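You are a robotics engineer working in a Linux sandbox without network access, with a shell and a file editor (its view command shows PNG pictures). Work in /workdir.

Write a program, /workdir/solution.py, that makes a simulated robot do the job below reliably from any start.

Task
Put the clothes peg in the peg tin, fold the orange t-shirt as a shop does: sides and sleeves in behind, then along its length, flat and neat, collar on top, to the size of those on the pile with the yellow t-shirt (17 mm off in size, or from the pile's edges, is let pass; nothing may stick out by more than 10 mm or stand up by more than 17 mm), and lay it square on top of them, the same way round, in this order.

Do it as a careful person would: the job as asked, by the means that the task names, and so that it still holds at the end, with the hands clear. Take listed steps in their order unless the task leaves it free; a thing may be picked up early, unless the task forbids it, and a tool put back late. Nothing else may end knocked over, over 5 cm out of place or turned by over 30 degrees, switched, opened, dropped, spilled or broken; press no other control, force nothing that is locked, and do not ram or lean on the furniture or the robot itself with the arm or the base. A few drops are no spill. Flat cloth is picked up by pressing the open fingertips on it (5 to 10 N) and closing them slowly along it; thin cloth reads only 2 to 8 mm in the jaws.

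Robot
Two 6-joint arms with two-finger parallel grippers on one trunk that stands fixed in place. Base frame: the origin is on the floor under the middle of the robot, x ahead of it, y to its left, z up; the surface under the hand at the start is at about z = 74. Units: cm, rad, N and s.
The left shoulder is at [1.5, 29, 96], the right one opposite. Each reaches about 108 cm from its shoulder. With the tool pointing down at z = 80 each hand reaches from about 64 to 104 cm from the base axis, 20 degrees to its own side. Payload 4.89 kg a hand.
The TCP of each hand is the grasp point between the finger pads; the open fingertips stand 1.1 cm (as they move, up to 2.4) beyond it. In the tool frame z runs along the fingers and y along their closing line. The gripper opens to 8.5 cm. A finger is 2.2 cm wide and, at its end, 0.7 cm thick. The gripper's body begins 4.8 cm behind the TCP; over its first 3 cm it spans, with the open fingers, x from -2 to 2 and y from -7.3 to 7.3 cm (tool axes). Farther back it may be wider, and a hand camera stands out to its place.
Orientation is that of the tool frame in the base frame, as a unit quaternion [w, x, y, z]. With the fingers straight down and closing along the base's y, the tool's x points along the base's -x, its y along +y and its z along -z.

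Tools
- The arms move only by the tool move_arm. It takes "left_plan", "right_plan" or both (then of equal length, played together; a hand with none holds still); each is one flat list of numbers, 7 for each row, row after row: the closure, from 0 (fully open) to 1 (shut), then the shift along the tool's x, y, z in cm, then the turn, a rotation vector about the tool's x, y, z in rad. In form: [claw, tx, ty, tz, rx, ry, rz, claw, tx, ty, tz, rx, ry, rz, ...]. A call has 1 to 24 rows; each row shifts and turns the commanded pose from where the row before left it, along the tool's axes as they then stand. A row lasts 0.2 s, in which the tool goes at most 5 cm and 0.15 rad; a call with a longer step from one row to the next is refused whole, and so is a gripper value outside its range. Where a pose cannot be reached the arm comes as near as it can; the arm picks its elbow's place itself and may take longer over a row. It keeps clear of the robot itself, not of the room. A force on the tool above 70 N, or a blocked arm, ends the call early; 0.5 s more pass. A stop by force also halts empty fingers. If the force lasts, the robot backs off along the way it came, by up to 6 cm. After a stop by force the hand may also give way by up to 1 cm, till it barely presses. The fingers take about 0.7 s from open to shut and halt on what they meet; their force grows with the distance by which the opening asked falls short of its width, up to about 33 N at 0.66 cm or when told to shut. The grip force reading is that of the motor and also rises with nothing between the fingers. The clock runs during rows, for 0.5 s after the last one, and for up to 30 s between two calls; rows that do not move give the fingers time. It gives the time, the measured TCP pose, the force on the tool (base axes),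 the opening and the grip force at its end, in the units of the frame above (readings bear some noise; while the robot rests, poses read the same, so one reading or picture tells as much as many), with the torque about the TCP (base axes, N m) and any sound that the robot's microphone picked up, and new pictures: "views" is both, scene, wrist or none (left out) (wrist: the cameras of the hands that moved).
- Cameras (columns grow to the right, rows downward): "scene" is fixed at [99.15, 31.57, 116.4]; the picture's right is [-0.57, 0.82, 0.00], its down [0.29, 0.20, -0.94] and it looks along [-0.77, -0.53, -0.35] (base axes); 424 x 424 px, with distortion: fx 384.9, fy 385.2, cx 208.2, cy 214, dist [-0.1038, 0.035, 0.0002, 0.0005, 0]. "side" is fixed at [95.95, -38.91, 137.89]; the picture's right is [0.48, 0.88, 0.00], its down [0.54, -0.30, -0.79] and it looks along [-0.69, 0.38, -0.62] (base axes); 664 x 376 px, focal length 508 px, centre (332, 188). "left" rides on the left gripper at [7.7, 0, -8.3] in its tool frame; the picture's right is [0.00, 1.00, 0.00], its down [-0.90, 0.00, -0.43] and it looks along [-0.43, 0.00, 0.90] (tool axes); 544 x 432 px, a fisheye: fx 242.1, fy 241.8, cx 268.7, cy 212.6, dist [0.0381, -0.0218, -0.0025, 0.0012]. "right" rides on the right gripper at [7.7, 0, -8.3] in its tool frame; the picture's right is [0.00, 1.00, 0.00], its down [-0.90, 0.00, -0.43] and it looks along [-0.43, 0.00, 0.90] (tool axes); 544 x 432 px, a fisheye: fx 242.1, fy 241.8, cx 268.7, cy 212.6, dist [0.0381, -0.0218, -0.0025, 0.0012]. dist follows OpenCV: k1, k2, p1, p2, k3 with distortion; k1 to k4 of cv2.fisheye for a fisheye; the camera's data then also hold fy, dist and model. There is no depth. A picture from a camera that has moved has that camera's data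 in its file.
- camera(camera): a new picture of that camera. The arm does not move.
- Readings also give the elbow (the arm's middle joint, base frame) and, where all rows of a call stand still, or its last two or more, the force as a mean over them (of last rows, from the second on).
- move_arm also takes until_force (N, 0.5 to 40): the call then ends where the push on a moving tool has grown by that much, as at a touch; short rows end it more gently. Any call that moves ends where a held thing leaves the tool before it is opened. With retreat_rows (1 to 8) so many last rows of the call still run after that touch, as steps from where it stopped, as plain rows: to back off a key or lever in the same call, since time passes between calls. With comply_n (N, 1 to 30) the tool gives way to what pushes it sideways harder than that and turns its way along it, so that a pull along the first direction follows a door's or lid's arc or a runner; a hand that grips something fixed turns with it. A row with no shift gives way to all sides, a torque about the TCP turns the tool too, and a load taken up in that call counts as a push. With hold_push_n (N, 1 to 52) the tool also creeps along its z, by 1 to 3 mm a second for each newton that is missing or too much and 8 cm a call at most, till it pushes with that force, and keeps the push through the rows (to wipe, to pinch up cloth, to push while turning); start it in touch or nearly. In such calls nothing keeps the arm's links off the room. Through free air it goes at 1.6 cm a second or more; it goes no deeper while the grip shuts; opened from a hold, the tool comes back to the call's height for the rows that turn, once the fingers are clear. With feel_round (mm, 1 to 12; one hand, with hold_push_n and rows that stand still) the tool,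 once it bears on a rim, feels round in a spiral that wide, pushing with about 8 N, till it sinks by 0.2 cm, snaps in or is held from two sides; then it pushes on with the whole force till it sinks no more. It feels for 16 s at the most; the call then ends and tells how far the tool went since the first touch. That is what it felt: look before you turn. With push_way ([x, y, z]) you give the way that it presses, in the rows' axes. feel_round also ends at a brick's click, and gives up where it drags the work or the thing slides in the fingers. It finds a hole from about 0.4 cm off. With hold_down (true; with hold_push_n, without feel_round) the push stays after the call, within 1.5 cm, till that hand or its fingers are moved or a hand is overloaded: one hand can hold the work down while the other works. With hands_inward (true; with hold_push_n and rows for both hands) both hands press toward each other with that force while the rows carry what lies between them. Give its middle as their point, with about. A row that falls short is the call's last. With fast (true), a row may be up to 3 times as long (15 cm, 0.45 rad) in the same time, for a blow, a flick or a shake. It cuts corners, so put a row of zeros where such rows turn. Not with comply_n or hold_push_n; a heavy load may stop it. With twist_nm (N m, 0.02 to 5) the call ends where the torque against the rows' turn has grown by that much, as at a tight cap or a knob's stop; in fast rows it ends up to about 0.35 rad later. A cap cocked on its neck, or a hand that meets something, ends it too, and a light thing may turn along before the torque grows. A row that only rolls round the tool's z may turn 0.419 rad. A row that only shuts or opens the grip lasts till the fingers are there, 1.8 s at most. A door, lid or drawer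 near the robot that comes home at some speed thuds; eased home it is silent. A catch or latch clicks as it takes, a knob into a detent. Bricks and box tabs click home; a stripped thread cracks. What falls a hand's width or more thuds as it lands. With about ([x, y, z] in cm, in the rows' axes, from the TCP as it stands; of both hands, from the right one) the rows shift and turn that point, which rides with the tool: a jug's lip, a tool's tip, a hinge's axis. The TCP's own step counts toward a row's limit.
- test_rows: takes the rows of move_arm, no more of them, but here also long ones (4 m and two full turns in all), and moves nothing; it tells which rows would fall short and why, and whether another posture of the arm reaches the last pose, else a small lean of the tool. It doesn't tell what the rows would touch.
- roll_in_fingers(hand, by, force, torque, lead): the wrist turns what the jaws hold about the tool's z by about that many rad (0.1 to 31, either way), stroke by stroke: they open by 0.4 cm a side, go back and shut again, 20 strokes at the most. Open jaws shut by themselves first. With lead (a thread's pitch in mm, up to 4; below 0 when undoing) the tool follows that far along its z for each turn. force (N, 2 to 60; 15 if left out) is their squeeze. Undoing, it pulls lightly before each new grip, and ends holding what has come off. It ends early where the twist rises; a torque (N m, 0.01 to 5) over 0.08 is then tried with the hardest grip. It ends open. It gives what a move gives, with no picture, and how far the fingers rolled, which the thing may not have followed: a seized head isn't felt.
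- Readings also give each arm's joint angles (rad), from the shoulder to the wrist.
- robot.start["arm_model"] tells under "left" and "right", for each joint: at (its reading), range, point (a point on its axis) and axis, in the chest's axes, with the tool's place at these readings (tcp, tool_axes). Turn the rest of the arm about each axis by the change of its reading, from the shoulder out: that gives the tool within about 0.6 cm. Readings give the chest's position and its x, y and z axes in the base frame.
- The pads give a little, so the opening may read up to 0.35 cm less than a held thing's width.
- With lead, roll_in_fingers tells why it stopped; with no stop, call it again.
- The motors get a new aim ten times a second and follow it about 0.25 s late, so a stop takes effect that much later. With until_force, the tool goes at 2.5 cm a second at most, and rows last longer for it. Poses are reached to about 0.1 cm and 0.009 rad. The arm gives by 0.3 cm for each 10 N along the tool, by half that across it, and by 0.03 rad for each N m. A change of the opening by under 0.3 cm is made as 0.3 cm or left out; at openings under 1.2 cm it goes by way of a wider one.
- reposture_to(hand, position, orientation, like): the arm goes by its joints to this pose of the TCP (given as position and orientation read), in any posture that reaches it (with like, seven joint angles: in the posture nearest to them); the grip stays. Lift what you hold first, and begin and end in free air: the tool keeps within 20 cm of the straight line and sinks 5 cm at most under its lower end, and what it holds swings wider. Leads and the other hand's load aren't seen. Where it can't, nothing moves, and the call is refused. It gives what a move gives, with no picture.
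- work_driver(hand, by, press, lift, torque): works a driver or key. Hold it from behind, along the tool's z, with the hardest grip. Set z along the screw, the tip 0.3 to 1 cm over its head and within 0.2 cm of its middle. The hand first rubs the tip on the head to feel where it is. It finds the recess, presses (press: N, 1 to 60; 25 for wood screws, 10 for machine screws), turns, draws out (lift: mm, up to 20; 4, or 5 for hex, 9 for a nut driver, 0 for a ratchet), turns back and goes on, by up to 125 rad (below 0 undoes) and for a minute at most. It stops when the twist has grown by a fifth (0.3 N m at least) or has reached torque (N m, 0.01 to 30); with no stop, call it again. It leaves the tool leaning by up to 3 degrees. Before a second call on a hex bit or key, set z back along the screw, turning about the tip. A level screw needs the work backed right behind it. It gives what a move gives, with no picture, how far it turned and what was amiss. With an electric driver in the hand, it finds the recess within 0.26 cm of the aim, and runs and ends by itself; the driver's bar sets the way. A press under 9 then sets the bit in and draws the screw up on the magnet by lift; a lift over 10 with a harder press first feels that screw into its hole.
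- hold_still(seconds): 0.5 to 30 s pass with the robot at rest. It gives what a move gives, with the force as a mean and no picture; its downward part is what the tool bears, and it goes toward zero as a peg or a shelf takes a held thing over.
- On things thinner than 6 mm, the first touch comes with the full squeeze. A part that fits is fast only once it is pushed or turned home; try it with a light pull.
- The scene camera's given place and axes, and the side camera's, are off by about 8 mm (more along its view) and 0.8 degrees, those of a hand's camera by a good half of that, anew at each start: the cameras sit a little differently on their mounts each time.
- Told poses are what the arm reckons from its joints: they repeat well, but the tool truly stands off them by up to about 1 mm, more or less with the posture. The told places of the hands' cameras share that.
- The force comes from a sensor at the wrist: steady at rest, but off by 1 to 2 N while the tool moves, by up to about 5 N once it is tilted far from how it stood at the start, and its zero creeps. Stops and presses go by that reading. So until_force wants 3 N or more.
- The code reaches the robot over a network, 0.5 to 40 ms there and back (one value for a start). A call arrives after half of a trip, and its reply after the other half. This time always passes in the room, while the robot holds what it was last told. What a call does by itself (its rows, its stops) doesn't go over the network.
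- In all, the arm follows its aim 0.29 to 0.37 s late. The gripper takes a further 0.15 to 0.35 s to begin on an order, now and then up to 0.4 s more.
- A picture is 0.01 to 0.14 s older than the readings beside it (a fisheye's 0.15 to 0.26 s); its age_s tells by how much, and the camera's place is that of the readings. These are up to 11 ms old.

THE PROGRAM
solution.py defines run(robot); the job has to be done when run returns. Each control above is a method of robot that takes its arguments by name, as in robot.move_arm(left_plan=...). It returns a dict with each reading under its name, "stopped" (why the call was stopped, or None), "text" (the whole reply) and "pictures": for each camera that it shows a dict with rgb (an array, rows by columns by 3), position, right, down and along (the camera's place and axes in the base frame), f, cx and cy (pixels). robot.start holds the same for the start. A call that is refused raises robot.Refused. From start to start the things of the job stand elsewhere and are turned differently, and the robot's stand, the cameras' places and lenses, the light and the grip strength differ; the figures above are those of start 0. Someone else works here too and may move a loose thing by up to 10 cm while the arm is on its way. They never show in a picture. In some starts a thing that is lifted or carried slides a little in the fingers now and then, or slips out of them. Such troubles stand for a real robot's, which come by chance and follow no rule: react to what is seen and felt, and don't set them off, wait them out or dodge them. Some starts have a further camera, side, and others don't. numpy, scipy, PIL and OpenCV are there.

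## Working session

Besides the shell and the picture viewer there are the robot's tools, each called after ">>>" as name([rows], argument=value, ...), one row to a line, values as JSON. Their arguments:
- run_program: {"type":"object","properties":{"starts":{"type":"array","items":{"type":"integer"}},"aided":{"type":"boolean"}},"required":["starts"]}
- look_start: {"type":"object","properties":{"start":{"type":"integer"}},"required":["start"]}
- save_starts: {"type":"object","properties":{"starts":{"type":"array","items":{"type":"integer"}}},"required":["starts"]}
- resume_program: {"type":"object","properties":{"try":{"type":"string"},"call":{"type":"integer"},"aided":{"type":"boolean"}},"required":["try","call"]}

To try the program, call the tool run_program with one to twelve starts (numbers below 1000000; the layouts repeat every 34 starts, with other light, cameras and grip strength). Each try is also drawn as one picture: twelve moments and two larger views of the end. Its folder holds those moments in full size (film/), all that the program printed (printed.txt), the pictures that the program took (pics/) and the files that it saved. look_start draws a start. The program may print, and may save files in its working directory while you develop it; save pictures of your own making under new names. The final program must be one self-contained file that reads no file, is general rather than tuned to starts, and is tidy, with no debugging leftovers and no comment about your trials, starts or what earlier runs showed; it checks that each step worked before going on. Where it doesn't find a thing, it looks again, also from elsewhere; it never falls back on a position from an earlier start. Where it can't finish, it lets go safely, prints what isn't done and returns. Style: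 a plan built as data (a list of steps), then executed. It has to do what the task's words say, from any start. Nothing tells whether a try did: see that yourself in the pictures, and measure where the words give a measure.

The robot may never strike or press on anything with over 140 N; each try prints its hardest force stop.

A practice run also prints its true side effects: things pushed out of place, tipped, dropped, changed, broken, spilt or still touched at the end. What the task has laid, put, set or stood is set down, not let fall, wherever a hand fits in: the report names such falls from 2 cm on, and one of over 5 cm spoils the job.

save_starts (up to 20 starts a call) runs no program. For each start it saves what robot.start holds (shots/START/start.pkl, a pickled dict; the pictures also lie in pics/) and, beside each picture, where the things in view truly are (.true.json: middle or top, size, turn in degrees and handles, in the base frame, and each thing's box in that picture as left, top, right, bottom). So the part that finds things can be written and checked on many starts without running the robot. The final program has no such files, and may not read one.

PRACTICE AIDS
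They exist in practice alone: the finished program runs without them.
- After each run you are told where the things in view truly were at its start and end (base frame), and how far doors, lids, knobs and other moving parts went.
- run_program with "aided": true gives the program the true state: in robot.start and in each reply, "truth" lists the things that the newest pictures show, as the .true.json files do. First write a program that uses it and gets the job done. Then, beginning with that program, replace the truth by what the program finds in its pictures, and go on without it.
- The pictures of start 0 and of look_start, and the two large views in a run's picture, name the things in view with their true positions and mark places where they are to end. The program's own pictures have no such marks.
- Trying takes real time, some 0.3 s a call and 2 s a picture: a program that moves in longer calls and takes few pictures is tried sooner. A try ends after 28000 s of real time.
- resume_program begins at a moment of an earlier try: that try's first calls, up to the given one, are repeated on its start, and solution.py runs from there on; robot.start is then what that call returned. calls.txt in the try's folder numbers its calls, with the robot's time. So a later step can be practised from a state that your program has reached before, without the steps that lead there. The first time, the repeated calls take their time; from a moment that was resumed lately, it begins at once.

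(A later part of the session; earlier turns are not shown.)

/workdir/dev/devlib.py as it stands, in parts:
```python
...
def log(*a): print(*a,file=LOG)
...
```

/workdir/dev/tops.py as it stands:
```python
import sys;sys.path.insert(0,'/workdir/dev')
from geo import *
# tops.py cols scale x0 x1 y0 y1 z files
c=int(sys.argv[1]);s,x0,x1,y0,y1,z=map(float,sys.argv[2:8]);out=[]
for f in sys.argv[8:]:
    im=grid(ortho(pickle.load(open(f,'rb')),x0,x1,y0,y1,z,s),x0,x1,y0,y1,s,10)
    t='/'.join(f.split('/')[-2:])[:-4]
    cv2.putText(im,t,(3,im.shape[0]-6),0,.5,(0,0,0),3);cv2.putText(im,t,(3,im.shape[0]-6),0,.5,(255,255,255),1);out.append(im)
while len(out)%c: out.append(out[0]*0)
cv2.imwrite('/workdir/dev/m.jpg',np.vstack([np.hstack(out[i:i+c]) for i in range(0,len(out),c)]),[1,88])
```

>>> run_program(starts=[0,34,68,102,136,170,204,238,272,306,340,374], aided=true)

```text
start 0: the program ran to its end; ended at 168 s after 93 calls; force stops 0; side effects: none; picture: runs/007_start0/film.png
truly, at the start (base frame, cm): clothes peg middle [47.6, -8.5, 74.8], turned 168.0 degrees; peg tin top [45.9, 9.2, 74.4], turned -91.0 degrees; orange t-shirt middle [53.7, -20.2, 77.2], its own corners (two of the hem, then the upper outer ends) [[46.0, -22.1, 74.1], [53.0, -20.0, 74.1], [60.3, -29.0, 74.1], [47.0, -13.6, 74.1]], the middle of its top edge [62.4, -21.0, 74.5], 20% lying open; peg tin middle [45.9, 9.2, 76.0], turned -91.0 degrees; folded yellow t-shirt middle [76.4, 3.6, 77.1], turned -66.0 degrees; folded blue t-shirt middle [77.2, 4.3, 75.0], turned -69.0 degrees; miniature television middle [73.5, -61.0, 76.7], turned -86.0 degrees; mug middle [70.0, 38.0, 80.7], turned -70.0 degrees; miniature window shade middle [81.3, -59.0, 75.4], turned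 -88.0 degrees
truly, at the end (base frame, cm): clothes peg middle [45.9, 9.2, 75.2], turned -180.0 degrees; peg tin top [45.9, 9.2, 74.4], turned -91.0 degrees; orange t-shirt middle [78.9, -4.4, 77.7], its own corners (two of the hem, then the upper outer ends) [[74.8, 5.7, 81.3], [83.3, 6.5, 79.7], [73.8, -9.0, 77.5], [79.8, -7.8, 78.6]], the middle of its top edge [71.8, -17.6, 74.3], 40% lying open; folded yellow t-shirt middle [76.4, 3.6, 77.1], turned -66.0 degrees; folded blue t-shirt middle [77.2, 4.3, 75.0], turned -69.0 degrees; peg tin middle [45.9, 9.2, 76.0], turned -91.0 degrees; mug middle [70.0, 38.0, 80.7], turned -70.0 degrees; kettle switch middle [84.3, 37.3, 79.8], turned to 0.0 degrees (shut 0.0, open 14.0); kettle lid middle [94.0, 42.5, 97.5], turned to -0.0 degrees (shut 0.0, open 82.0); miniature television middle [73.5, -61.0, 76.7], turned -86.0 degrees; kettle middle [94.0, 39.7, 87.4], turned -90.0 degrees
truly, parts that move: kettle switch turns from 0 (shut) to 14 (open) degrees: 0 at the start, 0 to 0 on the way, 0 at the end; kettle lid turns from 0 (shut) to 82 (open) degrees: -0 at the start, -0 to -0 on the way, -0 at the end
variant 11

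start 34: the program ran to its end; ended at 178 s after 104 calls; force stops 3, the hardest at 98 N; side effects: none; picture: runs/007_start34/film.png
truly, at the start (base frame, cm): clothes peg middle [47.6, -8.5, 74.8], turned 168.0 degrees; peg tin top [45.9, 9.2, 74.4], turned -91.0 degrees; orange t-shirt middle [53.7, -20.2, 77.2], its own corners (two of the hem, then the upper outer ends) [[46.0, -22.1, 74.1], [53.0, -20.0, 74.1], [60.3, -29.1, 74.1], [47.0, -13.6, 74.1]], the middle of its top edge [62.4, -21.0, 74.5], 20% lying open; peg tin middle [45.9, 9.2, 76.0], turned -91.0 degrees; folded yellow t-shirt middle [76.4, 3.6, 77.1], turned -66.0 degrees; folded blue t-shirt middle [77.2, 4.3, 75.0], turned -69.0 degrees; miniature television middle [73.5, -61.0, 76.7], turned -86.0 degrees; mug middle [70.0, 38.0, 80.7], turned -70.0 degrees; miniature window shade middle [81.3, -59.0, 75.4], turned -88.0 degrees
truly, at the end (base frame, cm): clothes peg middle [45.9, 9.2, 75.2], turned -180.0 degrees; peg tin top [45.9, 9.2, 74.4], turned -91.0 degrees; orange t-shirt middle [51.5, -46.6, 75.1], its own corners (two of the hem, then the upper outer ends) [[51.1, -49.6, 76.0], [77.3, -44.1, 75.5], [46.7, -54.0, 76.2], [42.9, -32.9, 75.0]], the middle of its top edge [43.4, -49.6, 74.3], 40% lying open; folded yellow t-shirt middle [76.4, 3.6, 77.1], turned -66.0 degrees; folded blue t-shirt middle [77.2, 4.3, 75.0], turned -69.0 degrees; peg tin middle [45.9, 9.2, 76.0], turned -91.0 degrees; mug middle [70.0, 38.0, 80.7], turned -70.0 degrees; kettle switch middle [84.3, 37.3, 79.8], turned to 0.0 degrees (shut 0.0, open 14.0); kettle lid middle [94.1, 42.5, 97.5], turned to -0.0 degrees (shut 0.0, open 82.0); miniature television middle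 [73.5, -61.0, 76.7], turned -86.0 degrees; kettle middle [94.0, 39.7, 87.4], turned -90.0 degrees
truly, parts that move: kettle switch turns from 0 (shut) to 14 (open) degrees: 0 at the start, 0 to 0 on the way, 0 at the end; kettle lid turns from 0 (shut) to 82 (open) degrees: -0 at the start, -0 to -0 on the way, -0 at the end
variant 4

start 68: the program ran to its end; ended at 172 s after 100 calls; force stops 3, the hardest at 125 N; side effects: none; picture: runs/007_start68/film.png
truly, at the start (base frame, cm): clothes peg middle [47.6, -8.5, 74.8], turned 168.0 degrees; peg tin top [45.9, 9.2, 74.4], turned -91.0 degrees; orange t-shirt middle [53.7, -20.2, 77.2], its own corners (two of the hem, then the upper outer ends) [[46.0, -22.1, 74.1], [53.0, -20.0, 74.1], [60.3, -29.0, 74.1], [47.0, -13.6, 74.1]], the middle of its top edge [62.4, -21.0, 74.5], 20% lying open; peg tin middle [45.9, 9.2, 76.0], turned -91.0 degrees; miniature television middle [73.5, -61.0, 76.7], turned -86.0 degrees; miniature window shade middle [81.3, -59.0, 75.4], turned -88.0 degrees; miniature fireplace middle [89.2, -59.0, 81.5], turned -84.0 degrees; miniature canvas middle [73.5, -70.5, 75.3], turned -90.0 degrees; folded yellow t-shirt middle [76.4, 3.6, 77.1], turned -66.0 degrees
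truly, at the end (base frame, cm): clothes peg middle [45.9, 9.2, 75.2], turned -180.0 degrees; peg tin top [45.9, 9.2, 74.4], turned -91.0 degrees; orange t-shirt middle [78.3, 1.2, 79.1], its own corners (two of the hem, then the upper outer ends) [[78.8, -2.1, 80.9], [81.1, 0.9, 81.5], [84.4, -4.5, 74.9], [65.1, -3.3, 74.2]], the middle of its top edge [84.1, -10.3, 74.2], 31% lying open; folded yellow t-shirt middle [76.4, 3.6, 77.1], turned -66.0 degrees; folded blue t-shirt middle [77.2, 4.3, 75.0], turned -69.0 degrees; peg tin middle [45.9, 9.2, 76.0], turned -91.0 degrees; mug middle [70.0, 38.0, 80.7], turned -70.0 degrees; kettle switch middle [84.3, 37.3, 79.8], turned to 0.0 degrees (shut 0.0, open 14.0); kettle lid middle [94.0, 42.5, 97.5], turned to -0.0 degrees (shut 0.0, open 82.0); miniature television middle [73.5, -61.0, 76.7], turned -86.0 degrees; kettle middle [94.0, 39.7, 87.4], turned -90.0 degrees
truly, parts that move: kettle lid turns from 0 (shut) to 82 (open) degrees: -0 at the start, -0 to -0 on the way, -0 at the end; kettle switch turns from 0 (shut) to 14 (open) degrees: 0 at the start, 0 to 0 on the way, 0 at the end
variant 7

start 102: the program ran to its end; ended at 186 s after 112 calls; force stops 0; side effects: none; picture: runs/007_start102/film.png
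truly, at the start (base frame, cm): clothes peg middle [47.6, -8.5, 74.8], turned 168.0 degrees; peg tin top [45.9, 9.2, 74.4], turned -91.0 degrees; orange t-shirt middle [53.7, -20.2, 77.2], its own corners (two of the hem, then the upper outer ends) [[46.0, -22.1, 74.1], [53.0, -20.0, 74.1], [60.3, -29.1, 74.1], [47.0, -13.6, 74.1]], the middle of its top edge [62.4, -21.0, 74.5], 20% lying open; peg tin middle [45.9, 9.2, 76.0], turned -91.0 degrees; folded yellow t-shirt middle [76.4, 3.6, 77.1], turned -66.0 degrees; folded blue t-shirt middle [77.2, 4.3, 75.0], turned -69.0 degrees; miniature television middle [73.5, -61.0, 76.7], turned -86.0 degrees; mug middle [70.0, 38.0, 80.7], turned -70.0 degrees; miniature window shade middle [81.3, -59.0, 75.4], turned -88.0 degrees; miniature fireplace middle [89.2, -59.0, 81.5], turned -84.0 degrees; kettle switch middle [84.3, 37.3, 79.8], turned to 0.0 degrees (shut 0.0, open 14.0); miniature canvas middle [73.5, -70.5, 75.3], turned -90.0 degrees
truly, at the end (base frame, cm): clothes peg middle [45.9, 9.2, 75.2], turned 180.0 degrees; peg tin top [45.9, 9.2, 74.4], turned -91.0 degrees; orange t-shirt middle [79.5, -2.2, 78.6], its own corners (two of the hem, then the upper outer ends) [[73.0, 6.4, 78.3], [76.1, 1.1, 84.5], [82.0, -10.7, 75.1], [76.4, -9.4, 77.0]], the middle of its top edge [80.8, -14.0, 74.2], 29% lying open; folded yellow t-shirt middle [76.4, 3.6, 77.1], turned -66.0 degrees; folded blue t-shirt middle [77.2, 4.3, 75.0], turned -69.0 degrees; peg tin middle [45.9, 9.2, 76.0], turned -91.0 degrees; mug middle [70.0, 38.0, 80.7], turned -70.0 degrees; kettle switch middle [84.3, 37.3, 79.8], turned to 0.0 degrees (shut 0.0, open 14.0); kettle lid middle [94.1, 42.5, 97.5], turned to -0.0 degrees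 (shut 0.0, open 82.0); miniature television middle [73.5, -61.0, 76.7], turned -86.0 degrees; kettle middle [94.0, 39.7, 87.4], turned -90.0 degrees
truly, parts that move: kettle switch turns from 0 (shut) to 14 (open) degrees: 0 at the start, 0 to 0 on the way, 0 at the end; kettle lid turns from 0 (shut) to 82 (open) degrees: -0 at the start, -0 to -0 on the way, -0 at the end
variant 3

start 136: the program ran to its end; ended at 182 s after 98 calls; force stops 0; side effects: none; picture: runs/007_start136/film.png
truly, at the start (base frame, cm): clothes peg middle [47.6, -8.5, 74.8], turned 168.0 degrees; peg tin top [45.9, 9.2, 74.4], turned -91.0 degrees; orange t-shirt middle [53.7, -20.2, 77.2], its own corners (two of the hem, then the upper outer ends) [[46.0, -22.1, 74.1], [53.0, -20.0, 74.1], [60.3, -29.0, 74.1], [47.0, -13.6, 74.1]], the middle of its top edge [62.4, -21.0, 74.5], 20% lying open; miniature television middle [73.5, -61.0, 76.7], turned -86.0 degrees; peg tin middle [45.9, 9.2, 76.0], turned -91.0 degrees; miniature window shade middle [81.3, -59.0, 75.4], turned -88.0 degrees; miniature fireplace middle [89.2, -59.0, 81.5], turned -84.0 degrees; miniature canvas middle [73.5, -70.5, 75.3], turned -90.0 degrees; folded yellow t-shirt middle [76.4, 3.6, 77.1], turned -66.0 degrees; mug middle [70.0, 38.0, 80.7], turned -70.0 degrees; folded blue t-shirt middle [77.2, 4.3, 75.0], turned -69.0 degrees; miniature cabinet middle [81.5, -73.0, 76.8], turned -86.0 degrees
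truly, at the end (base frame, cm): clothes peg middle [45.9, 9.2, 75.2], turned 180.0 degrees; peg tin top [45.9, 9.2, 74.4], turned -91.0 degrees; orange t-shirt middle [69.7, -12.4, 76.6], its own corners (two of the hem, then the upper outer ends) [[66.3, 1.0, 78.3], [65.2, -12.9, 75.7], [71.5, -25.3, 75.0], [70.3, -17.6, 75.5]], the middle of its top edge [67.5, -9.2, 76.0], 27% lying open; folded yellow t-shirt middle [76.4, 3.6, 77.1], turned -66.0 degrees; folded blue t-shirt middle [77.2, 4.3, 75.0], turned -69.0 degrees; peg tin middle [45.9, 9.2, 76.0], turned -91.0 degrees; mug middle [70.0, 38.0, 80.7], turned -70.0 degrees; kettle switch middle [84.3, 37.3, 79.8], turned to 0.0 degrees (shut 0.0, open 14.0); kettle lid middle [94.0, 42.5, 97.5], turned to -0.0 degrees (shut 0.0, open 82.0); miniature television middle [73.5, -61.0, 76.7], turned -86.0 degrees; kettle middle [94.0, 39.7, 87.4], turned -90.0 degrees
truly, parts that move: kettle switch turns from 0 (shut) to 14 (open) degrees: 0 at the start, 0 to 0 on the way, 0 at the end; kettle lid turns from 0 (shut) to 82 (open) degrees: -0 at the start, -0 to -0 on the way, -0 at the end
variant 8

start 170: the program ran to its end; ended at 170 s after 97 calls; force stops 1, the hardest at 90 N; side effects: none; picture: runs/007_start170/film.png
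truly, at the start (base frame, cm): clothes peg middle [47.6, -8.5, 74.8], turned 168.0 degrees; peg tin top [45.9, 9.2, 74.4], turned -91.0 degrees; orange t-shirt middle [53.7, -20.2, 77.2], its own corners (two of the hem, then the upper outer ends) [[46.0, -22.1, 74.1], [53.0, -20.0, 74.1], [60.3, -29.0, 74.1], [47.0, -13.6, 74.1]], the middle of its top edge [62.4, -21.0, 74.5], 20% lying open; peg tin middle [45.9, 9.2, 76.0], turned -91.0 degrees; folded yellow t-shirt middle [76.4, 3.6, 77.1], turned -66.0 degrees; folded blue t-shirt middle [77.2, 4.3, 75.0], turned -69.0 degrees; mug middle [70.0, 38.0, 80.7], turned -70.0 degrees; miniature television middle [73.5, -61.0, 76.7], turned -86.0 degrees
truly, at the end (base frame, cm): clothes peg middle [45.9, 9.2, 75.2], turned -179.0 degrees; peg tin top [45.9, 9.2, 74.4], turned -91.0 degrees; orange t-shirt middle [70.3, -10.0, 77.4], its own corners (two of the hem, then the upper outer ends) [[75.1, -9.2, 81.1], [68.8, -7.2, 78.0], [68.1, -21.1, 74.4], [71.7, -8.4, 76.5]], the middle of its top edge [70.8, -10.4, 79.2], 20% lying open; folded yellow t-shirt middle [76.4, 3.6, 77.1], turned -66.0 degrees; folded blue t-shirt middle [77.2, 4.3, 75.0], turned -69.0 degrees; peg tin middle [45.9, 9.2, 76.0], turned -91.0 degrees; mug middle [70.0, 38.0, 80.7], turned -70.0 degrees; kettle switch middle [84.3, 37.3, 79.8], turned to 0.0 degrees (shut 0.0, open 14.0); kettle lid middle [94.0, 42.5, 97.5], turned to -0.0 degrees (shut 0.0, open 82.0); miniature television middle [73.5, -61.0, 76.7], turned -86.0 degrees; kettle middle [94.0, 39.7, 87.4], turned -90.0 degrees
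truly, parts that move: kettle switch turns from 0 (shut) to 14 (open) degrees: 0 at the start, 0 to 0 on the way, 0 at the end; kettle lid turns from 0 (shut) to 82 (open) degrees: -0 at the start, -0 to -0 on the way, -0 at the end
variant 10

start 204: the program ran to its end; ended at 171 s after 96 calls; force stops 0; side effects: none; picture: runs/007_start204/film.png
truly, at the start (base frame, cm): clothes peg middle [47.6, -8.5, 74.8], turned 168.0 degrees; peg tin top [45.9, 9.2, 74.4], turned -91.0 degrees; orange t-shirt middle [53.7, -20.2, 77.2], its own corners (two of the hem, then the upper outer ends) [[46.0, -22.1, 74.1], [53.0, -20.0, 74.1], [60.3, -29.0, 74.1], [47.0, -13.6, 74.1]], the middle of its top edge [62.4, -21.0, 74.5], 20% lying open; folded yellow t-shirt middle [76.4, 3.6, 77.1], turned -66.0 degrees; folded blue t-shirt middle [77.2, 4.3, 75.0], turned -69.0 degrees; peg tin middle [45.9, 9.2, 76.0], turned -91.0 degrees; mug middle [70.0, 38.0, 80.7], turned -70.0 degrees; kettle switch middle [84.3, 37.3, 79.8], turned to 0.0 degrees (shut 0.0, open 14.0)
truly, at the end (base frame, cm): clothes peg middle [45.9, 9.2, 75.2], turned -179.0 degrees; peg tin top [45.9, 9.2, 74.4], turned -91.0 degrees; orange t-shirt middle [63.6, -29.6, 74.8], its own corners (two of the hem, then the upper outer ends) [[84.5, -16.3, 74.8], [84.6, -33.2, 75.1], [52.6, -31.9, 75.8], [54.6, -31.4, 77.4]], the middle of its top edge [43.7, -33.7, 74.2], 58% lying open; folded yellow t-shirt middle [76.5, 3.6, 77.1], turned -66.0 degrees; folded blue t-shirt middle [77.2, 4.3, 75.0], turned -69.0 degrees; peg tin middle [45.9, 9.2, 76.0], turned -91.0 degrees; mug middle [70.0, 38.0, 80.7], turned -70.0 degrees; kettle switch middle [84.3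, 37.3, 79.8], turned to 0.0 degrees (shut 0.0, open 14.0); kettle lid middle [94.0, 42.5, 97.5], turned to -0.0 degrees (shut 0.0, open 82.0); miniature television middle [73.5, -61.0, 76.7], turned -86.0 degrees; kettle middle [94.0, 39.7, 87.4], turned -90.0 degrees
truly, parts that move: kettle switch turns from 0 (shut) to 14 (open) degrees: 0 at the start, 0 to 0 on the way, 0 at the end; kettle lid turns from 0 (shut) to 82 (open) degrees: -0 at the start, -0 to -0 on the way, -0 at the end
variant 2

start 238: the program ran to its end; ended at 182 s after 113 calls; force stops 0; side effects: none; picture: runs/007_start238/film.png
truly, at the start (base frame, cm): clothes peg middle [47.6, -8.5, 74.8], turned 168.0 degrees; peg tin top [45.9, 9.2, 74.4], turned -91.0 degrees; orange t-shirt middle [53.7, -20.2, 77.2], its own corners (two of the hem, then the upper outer ends) [[46.0, -22.1, 74.1], [53.0, -20.0, 74.1], [60.3, -29.1, 74.1], [47.0, -13.6, 74.1]], the middle of its top edge [62.4, -21.0, 74.5], 20% lying open; peg tin middle [45.9, 9.2, 76.0], turned -91.0 degrees; folded yellow t-shirt middle [76.4, 3.6, 77.1], turned -66.0 degrees; folded blue t-shirt middle [77.2, 4.3, 75.0], turned -69.0 degrees; miniature television middle [73.5, -61.0, 76.7], turned -86.0 degrees; mug middle [70.0, 38.0, 80.7], turned -70.0 degrees; miniature window shade middle [81.3, -59.0, 75.4], turned -88.0 degrees; miniature fireplace middle [89.2, -59.0, 81.5], turned -84.0 degrees; miniature canvas middle [73.5, -70.5, 75.3], turned -90.0 degrees
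truly, at the end (base frame, cm): clothes peg middle [45.9, 9.2, 75.2], turned -179.0 degrees; peg tin top [45.9, 9.2, 74.4], turned -91.0 degrees; orange t-shirt middle [58.2, -32.6, 74.8], its own corners (two of the hem, then the upper outer ends) [[80.0, -27.4, 75.4], [78.1, -35.5, 75.7], [47.6, -39.7, 76.3], [45.9, -25.3, 75.6]], the middle of its top edge [41.6, -33.4, 74.2], 67% lying open; folded yellow t-shirt middle [76.4, 3.6, 77.1], turned -66.0 degrees; folded blue t-shirt middle [77.2, 4.3, 75.0], turned -69.0 degrees; peg tin middle [45.9, 9.2, 76.0], turned -91.0 degrees; mug middle [70.0, 38.0, 80.7], turned -70.0 degrees; kettle switch middle [84.3, 37.3, 79.8], turned to 0.0 degrees (shut 0.0, open 14.0); kettle lid middle [94.1, 42.5, 97.5], turned to -0.0 degrees (shut 0.0, open 82.0); miniature television middle [73.5, -61.0, 76.7], turned -86.0 degrees; kettle middle [94.0, 39.7, 87.4], turned -90.0 degrees
truly, parts that move: kettle switch turns from 0 (shut) to 14 (open) degrees: 0 at the start, 0 to 0 on the way, 0 at the end; kettle lid turns from 0 (shut) to 82 (open) degrees: -0 at the start, -0 to -0 on the way, -0 at the end
variant 0

start 272: the program ran to its end; ended at 173 s after 95 calls; force stops 0; side effects: none; picture: runs/007_start272/film.png
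truly, at the start (base frame, cm): clothes peg middle [47.6, -8.5, 74.8], turned 168.0 degrees; peg tin top [45.9, 9.2, 74.4], turned -91.0 degrees; orange t-shirt middle [53.7, -20.2, 77.2], its own corners (two of the hem, then the upper outer ends) [[46.0, -22.1, 74.1], [53.0, -20.0, 74.1], [60.3, -29.0, 74.1], [47.0, -13.6, 74.1]], the middle of its top edge [62.4, -21.0, 74.5], 20% lying open; peg tin middle [45.9, 9.2, 76.0], turned -91.0 degrees; miniature television middle [73.5, -61.0, 76.7], turned -86.0 degrees; folded yellow t-shirt middle [76.4, 3.6, 77.1], turned -66.0 degrees; folded blue t-shirt middle [77.2, 4.3, 75.0], turned -69.0 degrees; miniature window shade middle [81.3, -59.0, 75.4], turned -88.0 degrees; miniature fireplace middle [89.2, -59.0, 81.5], turned -84.0 degrees; miniature canvas middle [73.5, -70.5, 75.3], turned -90.0 degrees; mug middle [70.0, 38.0, 80.7], turned -70.0 degrees; miniature cabinet middle [81.5, -73.0, 76.8], turned -86.0 degrees
truly, at the end (base frame, cm): clothes peg middle [45.9, 9.2, 75.2], turned -180.0 degrees; peg tin top [45.9, 9.2, 74.4], turned -91.0 degrees; orange t-shirt middle [76.0, -1.2, 78.8], its own corners (two of the hem, then the upper outer ends) [[75.5, 9.9, 81.7], [78.2, 2.2, 83.9], [74.6, -7.3, 80.0], [66.2, -4.9, 78.4]], the middle of its top edge [77.8, -13.9, 74.3], 31% lying open; folded yellow t-shirt middle [76.4, 3.6, 77.1], turned -66.0 degrees; folded blue t-shirt middle [77.2, 4.3, 75.0], turned -69.0 degrees; peg tin middle [45.9, 9.2, 76.0], turned -91.0 degrees; mug middle [70.0, 38.0, 80.7], turned -70.0 degrees; kettle switch middle [84.3, 37.3, 79.8], turned to 0.0 degrees (shut 0.0, open 14.0); kettle lid middle [94.0, 42.5, 97.5], turned to -0.0 degrees (shut 0.0,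 open 82.0); miniature television middle [73.5, -61.0, 76.7], turned -86.0 degrees; kettle middle [94.0, 39.7, 87.4], turned -90.0 degrees
truly, parts that move: kettle switch turns from 0 (shut) to 14 (open) degrees: 0 at the start, 0 to 0 on the way, 0 at the end; kettle lid turns from 0 (shut) to 82 (open) degrees: -0 at the start, -0 to -0 on the way, -0 at the end
variant 5

start 306: the program ran to its end; ended at 191 s after 110 calls; force stops 0; side effects: none; picture: runs/007_start306/film.png
truly, at the start (base frame, cm): clothes peg middle [47.6, -8.5, 74.8], turned 168.0 degrees; peg tin top [45.9, 9.2, 74.4], turned -91.0 degrees; orange t-shirt middle [53.7, -20.2, 77.2], its own corners (two of the hem, then the upper outer ends) [[46.0, -22.1, 74.1], [53.0, -20.0, 74.1], [60.3, -29.0, 74.1], [47.0, -13.6, 74.1]], the middle of its top edge [62.4, -21.0, 74.5], 20% lying open; folded yellow t-shirt middle [76.4, 3.6, 77.1], turned -66.0 degrees; peg tin middle [45.9, 9.2, 76.0], turned -91.0 degrees; folded blue t-shirt middle [77.2, 4.3, 75.0], turned -69.0 degrees; mug middle [70.0, 38.0, 80.7], turned -70.0 degrees; kettle switch middle [84.3, 37.3, 79.8], turned to 0.0 degrees (shut 0.0, open 14.0)
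truly, at the end (base frame, cm): clothes peg middle [45.6, 9.1, 75.2], turned -180.0 degrees; peg tin top [45.9, 9.2, 74.4], turned -91.0 degrees; orange t-shirt middle [80.2, 0.8, 79.0], its own corners (two of the hem, then the upper outer ends) [[82.6, 8.3, 83.8], [72.1, -4.9, 79.2], [84.1, -5.9, 76.3], [78.4, -3.7, 80.3]], the middle of its top edge [78.8, -10.3, 74.2], 28% lying open; folded yellow t-shirt middle [76.4, 3.6, 77.1], turned -66.0 degrees; folded blue t-shirt middle [77.1, 4.3, 75.0], turned -69.0 degrees; peg tin middle [45.9, 9.2, 76.0], turned -91.0 degrees; mug middle [70.0, 38.0, 80.7], turned -70.0 degrees; kettle switch middle [84.3, 37.3, 79.8], turned to 0.0 degrees (shut 0.0, open 14.0); kettle lid middle [94.0, 42.5, 97.5], turned to -0.0 degrees (shut 0.0, open 82.0); miniature television middle [73.5, -61.0, 76.7], turned -86.0 degrees; kettle middle [94.0, 39.7, 87.4], turned -90.0 degrees
truly, parts that move: kettle switch turns from 0 (shut) to 14 (open) degrees: 0 at the start, 0 to 0 on the way, 0 at the end; kettle lid turns from 0 (shut) to 82 (open) degrees: -0 at the start, -0 to -0 on the way, -0 at the end
variant 9

start 340: the program ran to its end; ended at 171 s after 92 calls; force stops 0; side effects: none; picture: runs/007_start340/film.png
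truly, at the start (base frame, cm): clothes peg middle [47.6, -8.5, 74.8], turned 168.0 degrees; peg tin top [45.9, 9.2, 74.4], turned -91.0 degrees; orange t-shirt middle [53.7, -20.2, 77.2], its own corners (two of the hem, then the upper outer ends) [[46.0, -22.1, 74.1], [53.0, -20.0, 74.1], [60.3, -29.0, 74.1], [47.0, -13.6, 74.1]], the middle of its top edge [62.4, -21.0, 74.5], 20% lying open; folded yellow t-shirt middle [76.4, 3.6, 77.1], turned -66.0 degrees; folded blue t-shirt middle [77.2, 4.3, 75.0], turned -69.0 degrees; peg tin middle [45.9, 9.2, 76.0], turned -91.0 degrees; mug middle [70.0, 38.0, 80.7], turned -70.0 degrees; miniature television middle [73.5, -61.0, 76.7], turned -86.0 degrees; kettle switch middle [84.3, 37.3, 79.8], turned to 0.0 degrees (shut 0.0, open 14.0)
truly, at the end (base frame, cm): clothes peg middle [46.0, 9.2, 75.2], turned -180.0 degrees; peg tin top [45.9, 9.2, 74.4], turned -91.0 degrees; orange t-shirt middle [49.6, -37.5, 75.3], its own corners (two of the hem, then the upper outer ends) [[36.4, -26.9, 77.7], [46.8, -41.4, 74.8], [46.8, -44.9, 74.8], [51.6, -38.4, 75.4]], the middle of its top edge [38.7, -36.9, 74.2], 33% lying open; folded yellow t-shirt middle [76.4, 3.6, 77.1], turned -66.0 degrees; folded blue t-shirt middle [77.2, 4.3, 75.0], turned -69.0 degrees; peg tin middle [45.9, 9.2, 76.0], turned -91.0 degrees; mug middle [70.0, 38.0, 80.7], turned -70.0 degrees; kettle switch middle [84.3, 37.3, 79.8], turned to 0.0 degrees (shut 0.0, open 14.0); kettle lid middle [94.0, 42.5, 97.5], turned to -0.0 degrees (shut 0.0, open 82.0); miniature television middle [73.5, -61.0, 76.7], turned -86.0 degrees; kettle middle [94.0, 39.7, 87.4], turned -90.0 degrees
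truly, parts that move: kettle switch turns from 0 (shut) to 14 (open) degrees: 0 at the start, 0 to 0 on the way, 0 at the end; kettle lid turns from 0 (shut) to 82 (open) degrees: -0 at the start, -0 to -0 on the way, -0 at the end
variant 1

start 374: the program ran to its end; ended at 193 s after 111 calls; force stops 0; side effects: none; picture: runs/007_start374/film.png
truly, at the start (base frame, cm): clothes peg middle [47.6, -8.5, 74.8], turned 168.0 degrees; peg tin top [45.9, 9.2, 74.4], turned -91.0 degrees; orange t-shirt middle [53.7, -20.2, 77.2], its own corners (two of the hem, then the upper outer ends) [[46.0, -22.1, 74.1], [53.0, -20.0, 74.1], [60.3, -29.0, 74.1], [47.0, -13.6, 74.1]], the middle of its top edge [62.4, -21.0, 74.5], 20% lying open; peg tin middle [45.9, 9.2, 76.0], turned -91.0 degrees; folded yellow t-shirt middle [76.4, 3.6, 77.1], turned -66.0 degrees; folded blue t-shirt middle [77.2, 4.3, 75.0], turned -69.0 degrees; miniature television middle [73.5, -61.0, 76.7], turned -86.0 degrees; mug middle [70.0, 38.0, 80.7], turned -70.0 degrees; miniature window shade middle [81.3, -59.0, 75.4], turned -88.0 degrees; miniature fireplace middle [89.2, -59.0, 81.5], turned -84.0 degrees; miniature canvas middle [73.5, -70.5, 75.3], turned -90.0 degrees; kettle switch middle [84.3, 37.3, 79.8], turned to 0.0 degrees (shut 0.0, open 14.0)
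truly, at the end (base frame, cm): clothes peg middle [45.9, 9.2, 75.2], turned 180.0 degrees; peg tin top [45.9, 9.2, 74.4], turned -91.0 degrees; orange t-shirt middle [76.5, 8.1, 79.9], its own corners (two of the hem, then the upper outer ends) [[79.6, 15.7, 76.1], [71.1, -1.5, 78.6], [79.6, -4.5, 78.6], [74.9, 18.8, 74.1]], the middle of its top edge [79.7, 9.8, 79.2], 25% lying open; folded yellow t-shirt middle [76.4, 3.5, 77.1], turned -67.0 degrees; folded blue t-shirt middle [77.2, 4.2, 75.0], turned -69.0 degrees; peg tin middle [45.9, 9.2, 76.0], turned -91.0 degrees; mug middle [70.0, 38.0, 80.7], turned -70.0 degrees; kettle switch middle [84.3, 37.3, 79.8], turned to 0.0 degrees (shut 0.0, open 14.0); kettle lid middle [94.0, 42.5, 97.5], turned to -0.0 degrees (shut 0.0, open 82.0); miniature television middle [73.5, -61.0, 76.7], turned -86.0 degrees; kettle middle [94.0, 39.7, 87.4], turned -90.0 degrees
truly, parts that move: kettle switch turns from 0 (shut) to 14 (open) degrees: 0 at the start, 0 to 0 on the way, 0 at the end; kettle lid turns from 0 (shut) to 82 (open) degrees: -0 at the start, -0 to -0 on the way, -0 at the end
variant 6
```

```bash
cd /workdir/runs; cat > ../dev/link.sh <<'E'
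rm -rf /tmp/v; mkdir -p /tmp/v; for d in /workdir/runs/$1*; do v=$(head -1 $d/log.txt | cut -d' ' -f2); ln -sfn $d /tmp/v/$(printf %02d $v); done
E
bash ../dev/link.sh 007; cat 007*/log.txt | grep -E 'TXT|UNR' | cut -c1-170| sort | uniq -c | sort -rn | head -10; python3 ../dev/tops.py 4 8 33 87 -60 -4 74.3 /tmp/v/*/p*hemlay_r.pkl
```

```text
      2 TXT 75 left hand out of reach, approached as far as the arm can: row 2 (row 2: joint 3 at its end (1 is at the shoulder); short by 0.7 cm and 0.0 rad)
      2 TXT 27 stopped in row 2 (left hand): the held thing left the tool; the commanded pose is now the measured one
      1 TXT 99 stops so far: 3, the hardest at 98 N
      1 TXT 98 stops so far: 3, the hardest at 125 N
      1 TXT 97 stops so far: 3, the hardest at 98 N
      1 TXT 97 stops so far: 3, the hardest at 125 N
      1 TXT 97 left hand out of reach, approached as far as the arm can: row 3 (row 3: joint 3 at its end (1 is at the shoulder); short by 0.7 cm and 0.0 rad)
      1 TXT 96 stops so far: 3, the hardest at 98 N
      1 TXT 96 stops so far: 3, the hardest at 125 N
      1 TXT 96 stops so far: 1
```

View /workdir/dev/m.jpg

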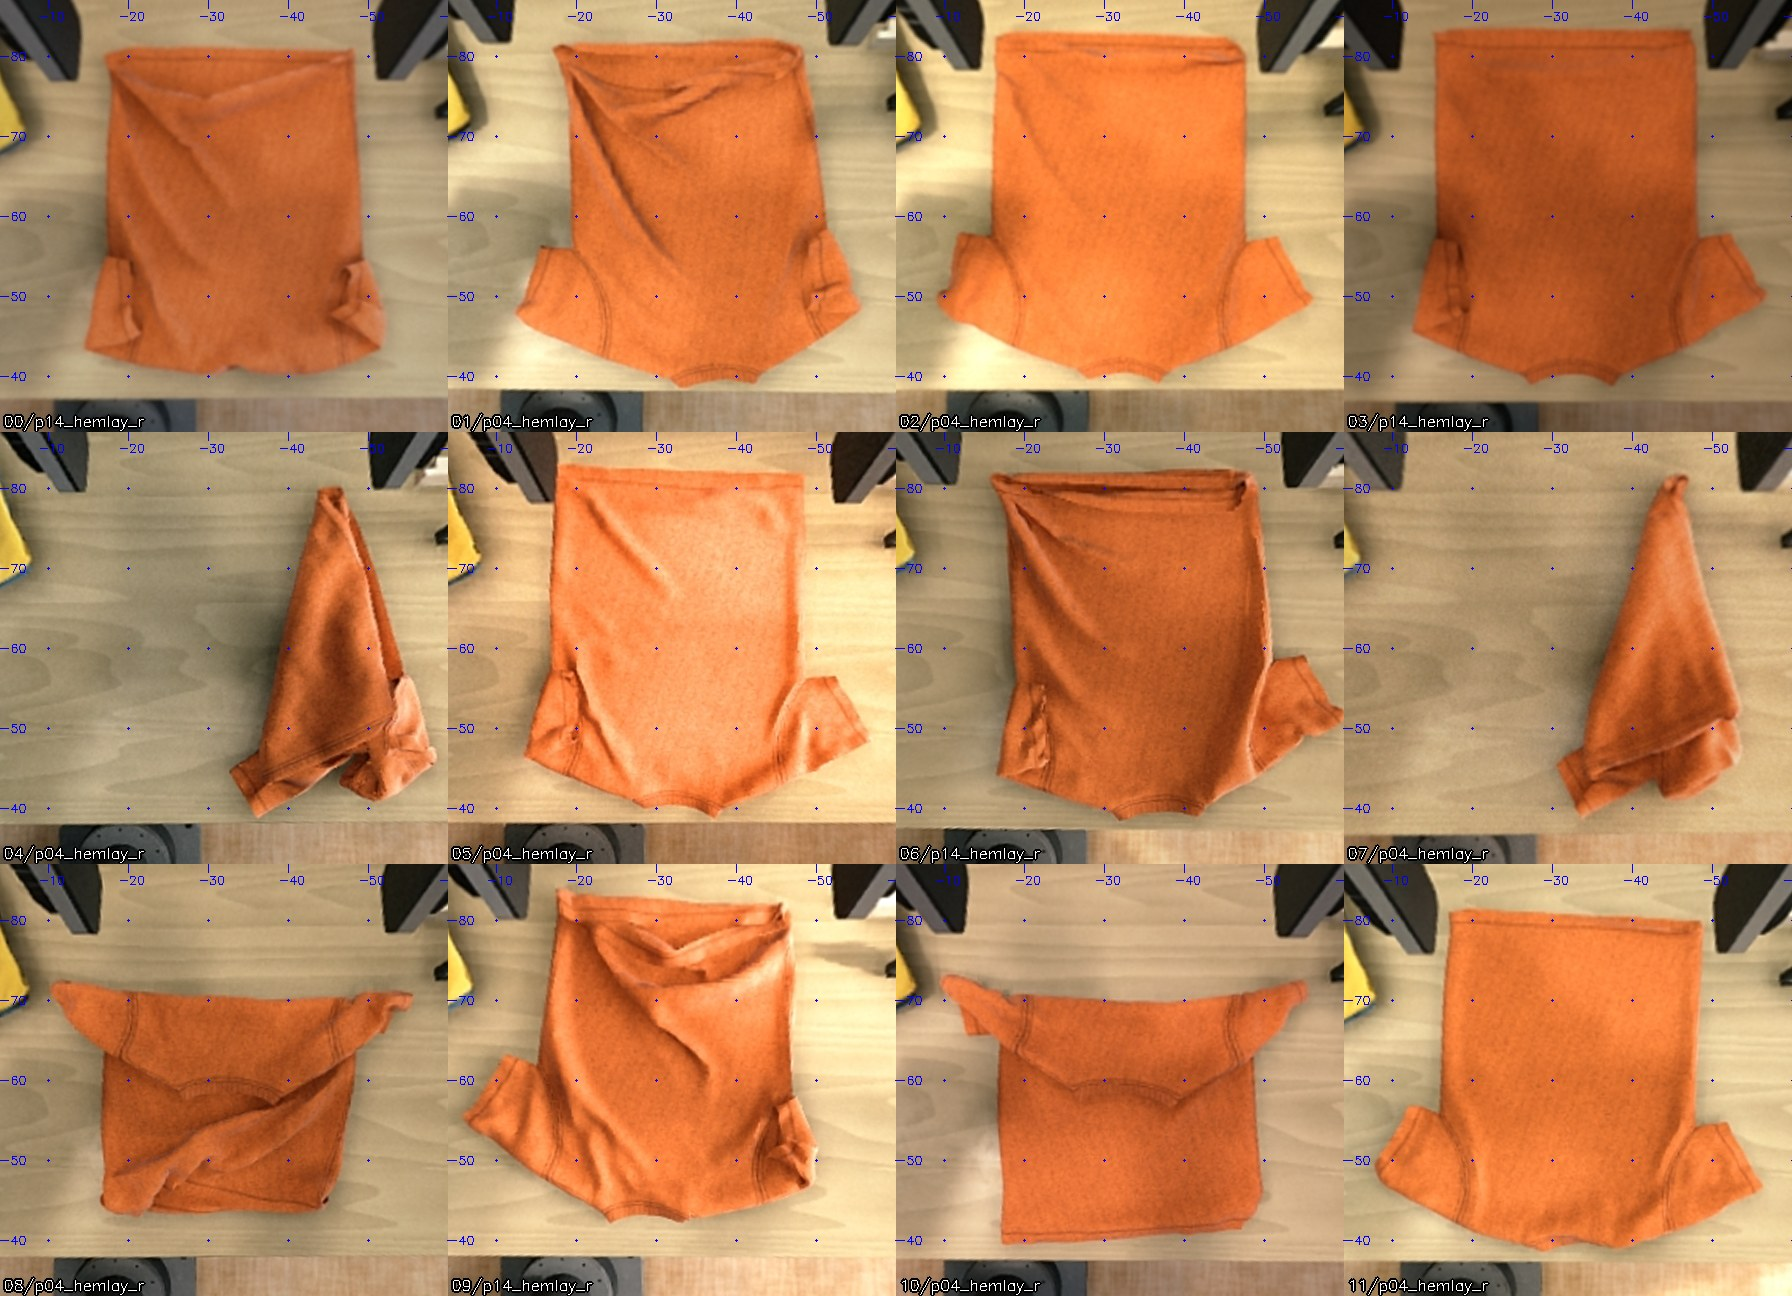

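```bash
cd /workdir; ls; ls dev runs | head -100; wc -l dev/*.py
```

```text
dev
pics
runs
shots
solution.py
start0
dev:
core.py
devlib.py
e1.py
e2.py
e3.py
e4.py
fake.py
geo.py
lib0.py
link.sh
m.jpg
m0.jpg
m12.jpg
m18.jpg
m2.jpg
m2.py
m24.jpg
m3.py
m30.jpg
m6.jpg
mo.py
mont.py
summ.py
tops.py

runs:
003_start1
004_start0
005_start0
005_start17
005_start2
006_start0
006_start102
006_start136
006_start170
006_start204
006_start238
006_start272
006_start306
006_start34
006_start340
006_start374
006_start68
007_start0
007_start102
007_start136
007_start170
007_start204
007_start238
007_start272
007_start306
007_start34
007_start340
007_start374
007_start68
  154 dev/core.py
   31 dev/devlib.py
   13 dev/e1.py
   20 dev/e2.py
   46 dev/e3.py
  149 dev/e4.py
   19 dev/fake.py
   39 dev/geo.py
   67 dev/lib0.py
   11 dev/m2.py
   12 dev/m3.py
   12 dev/mo.py
   12 dev/mont.py
   10 dev/summ.py
   10 dev/tops.py
  605 total
```

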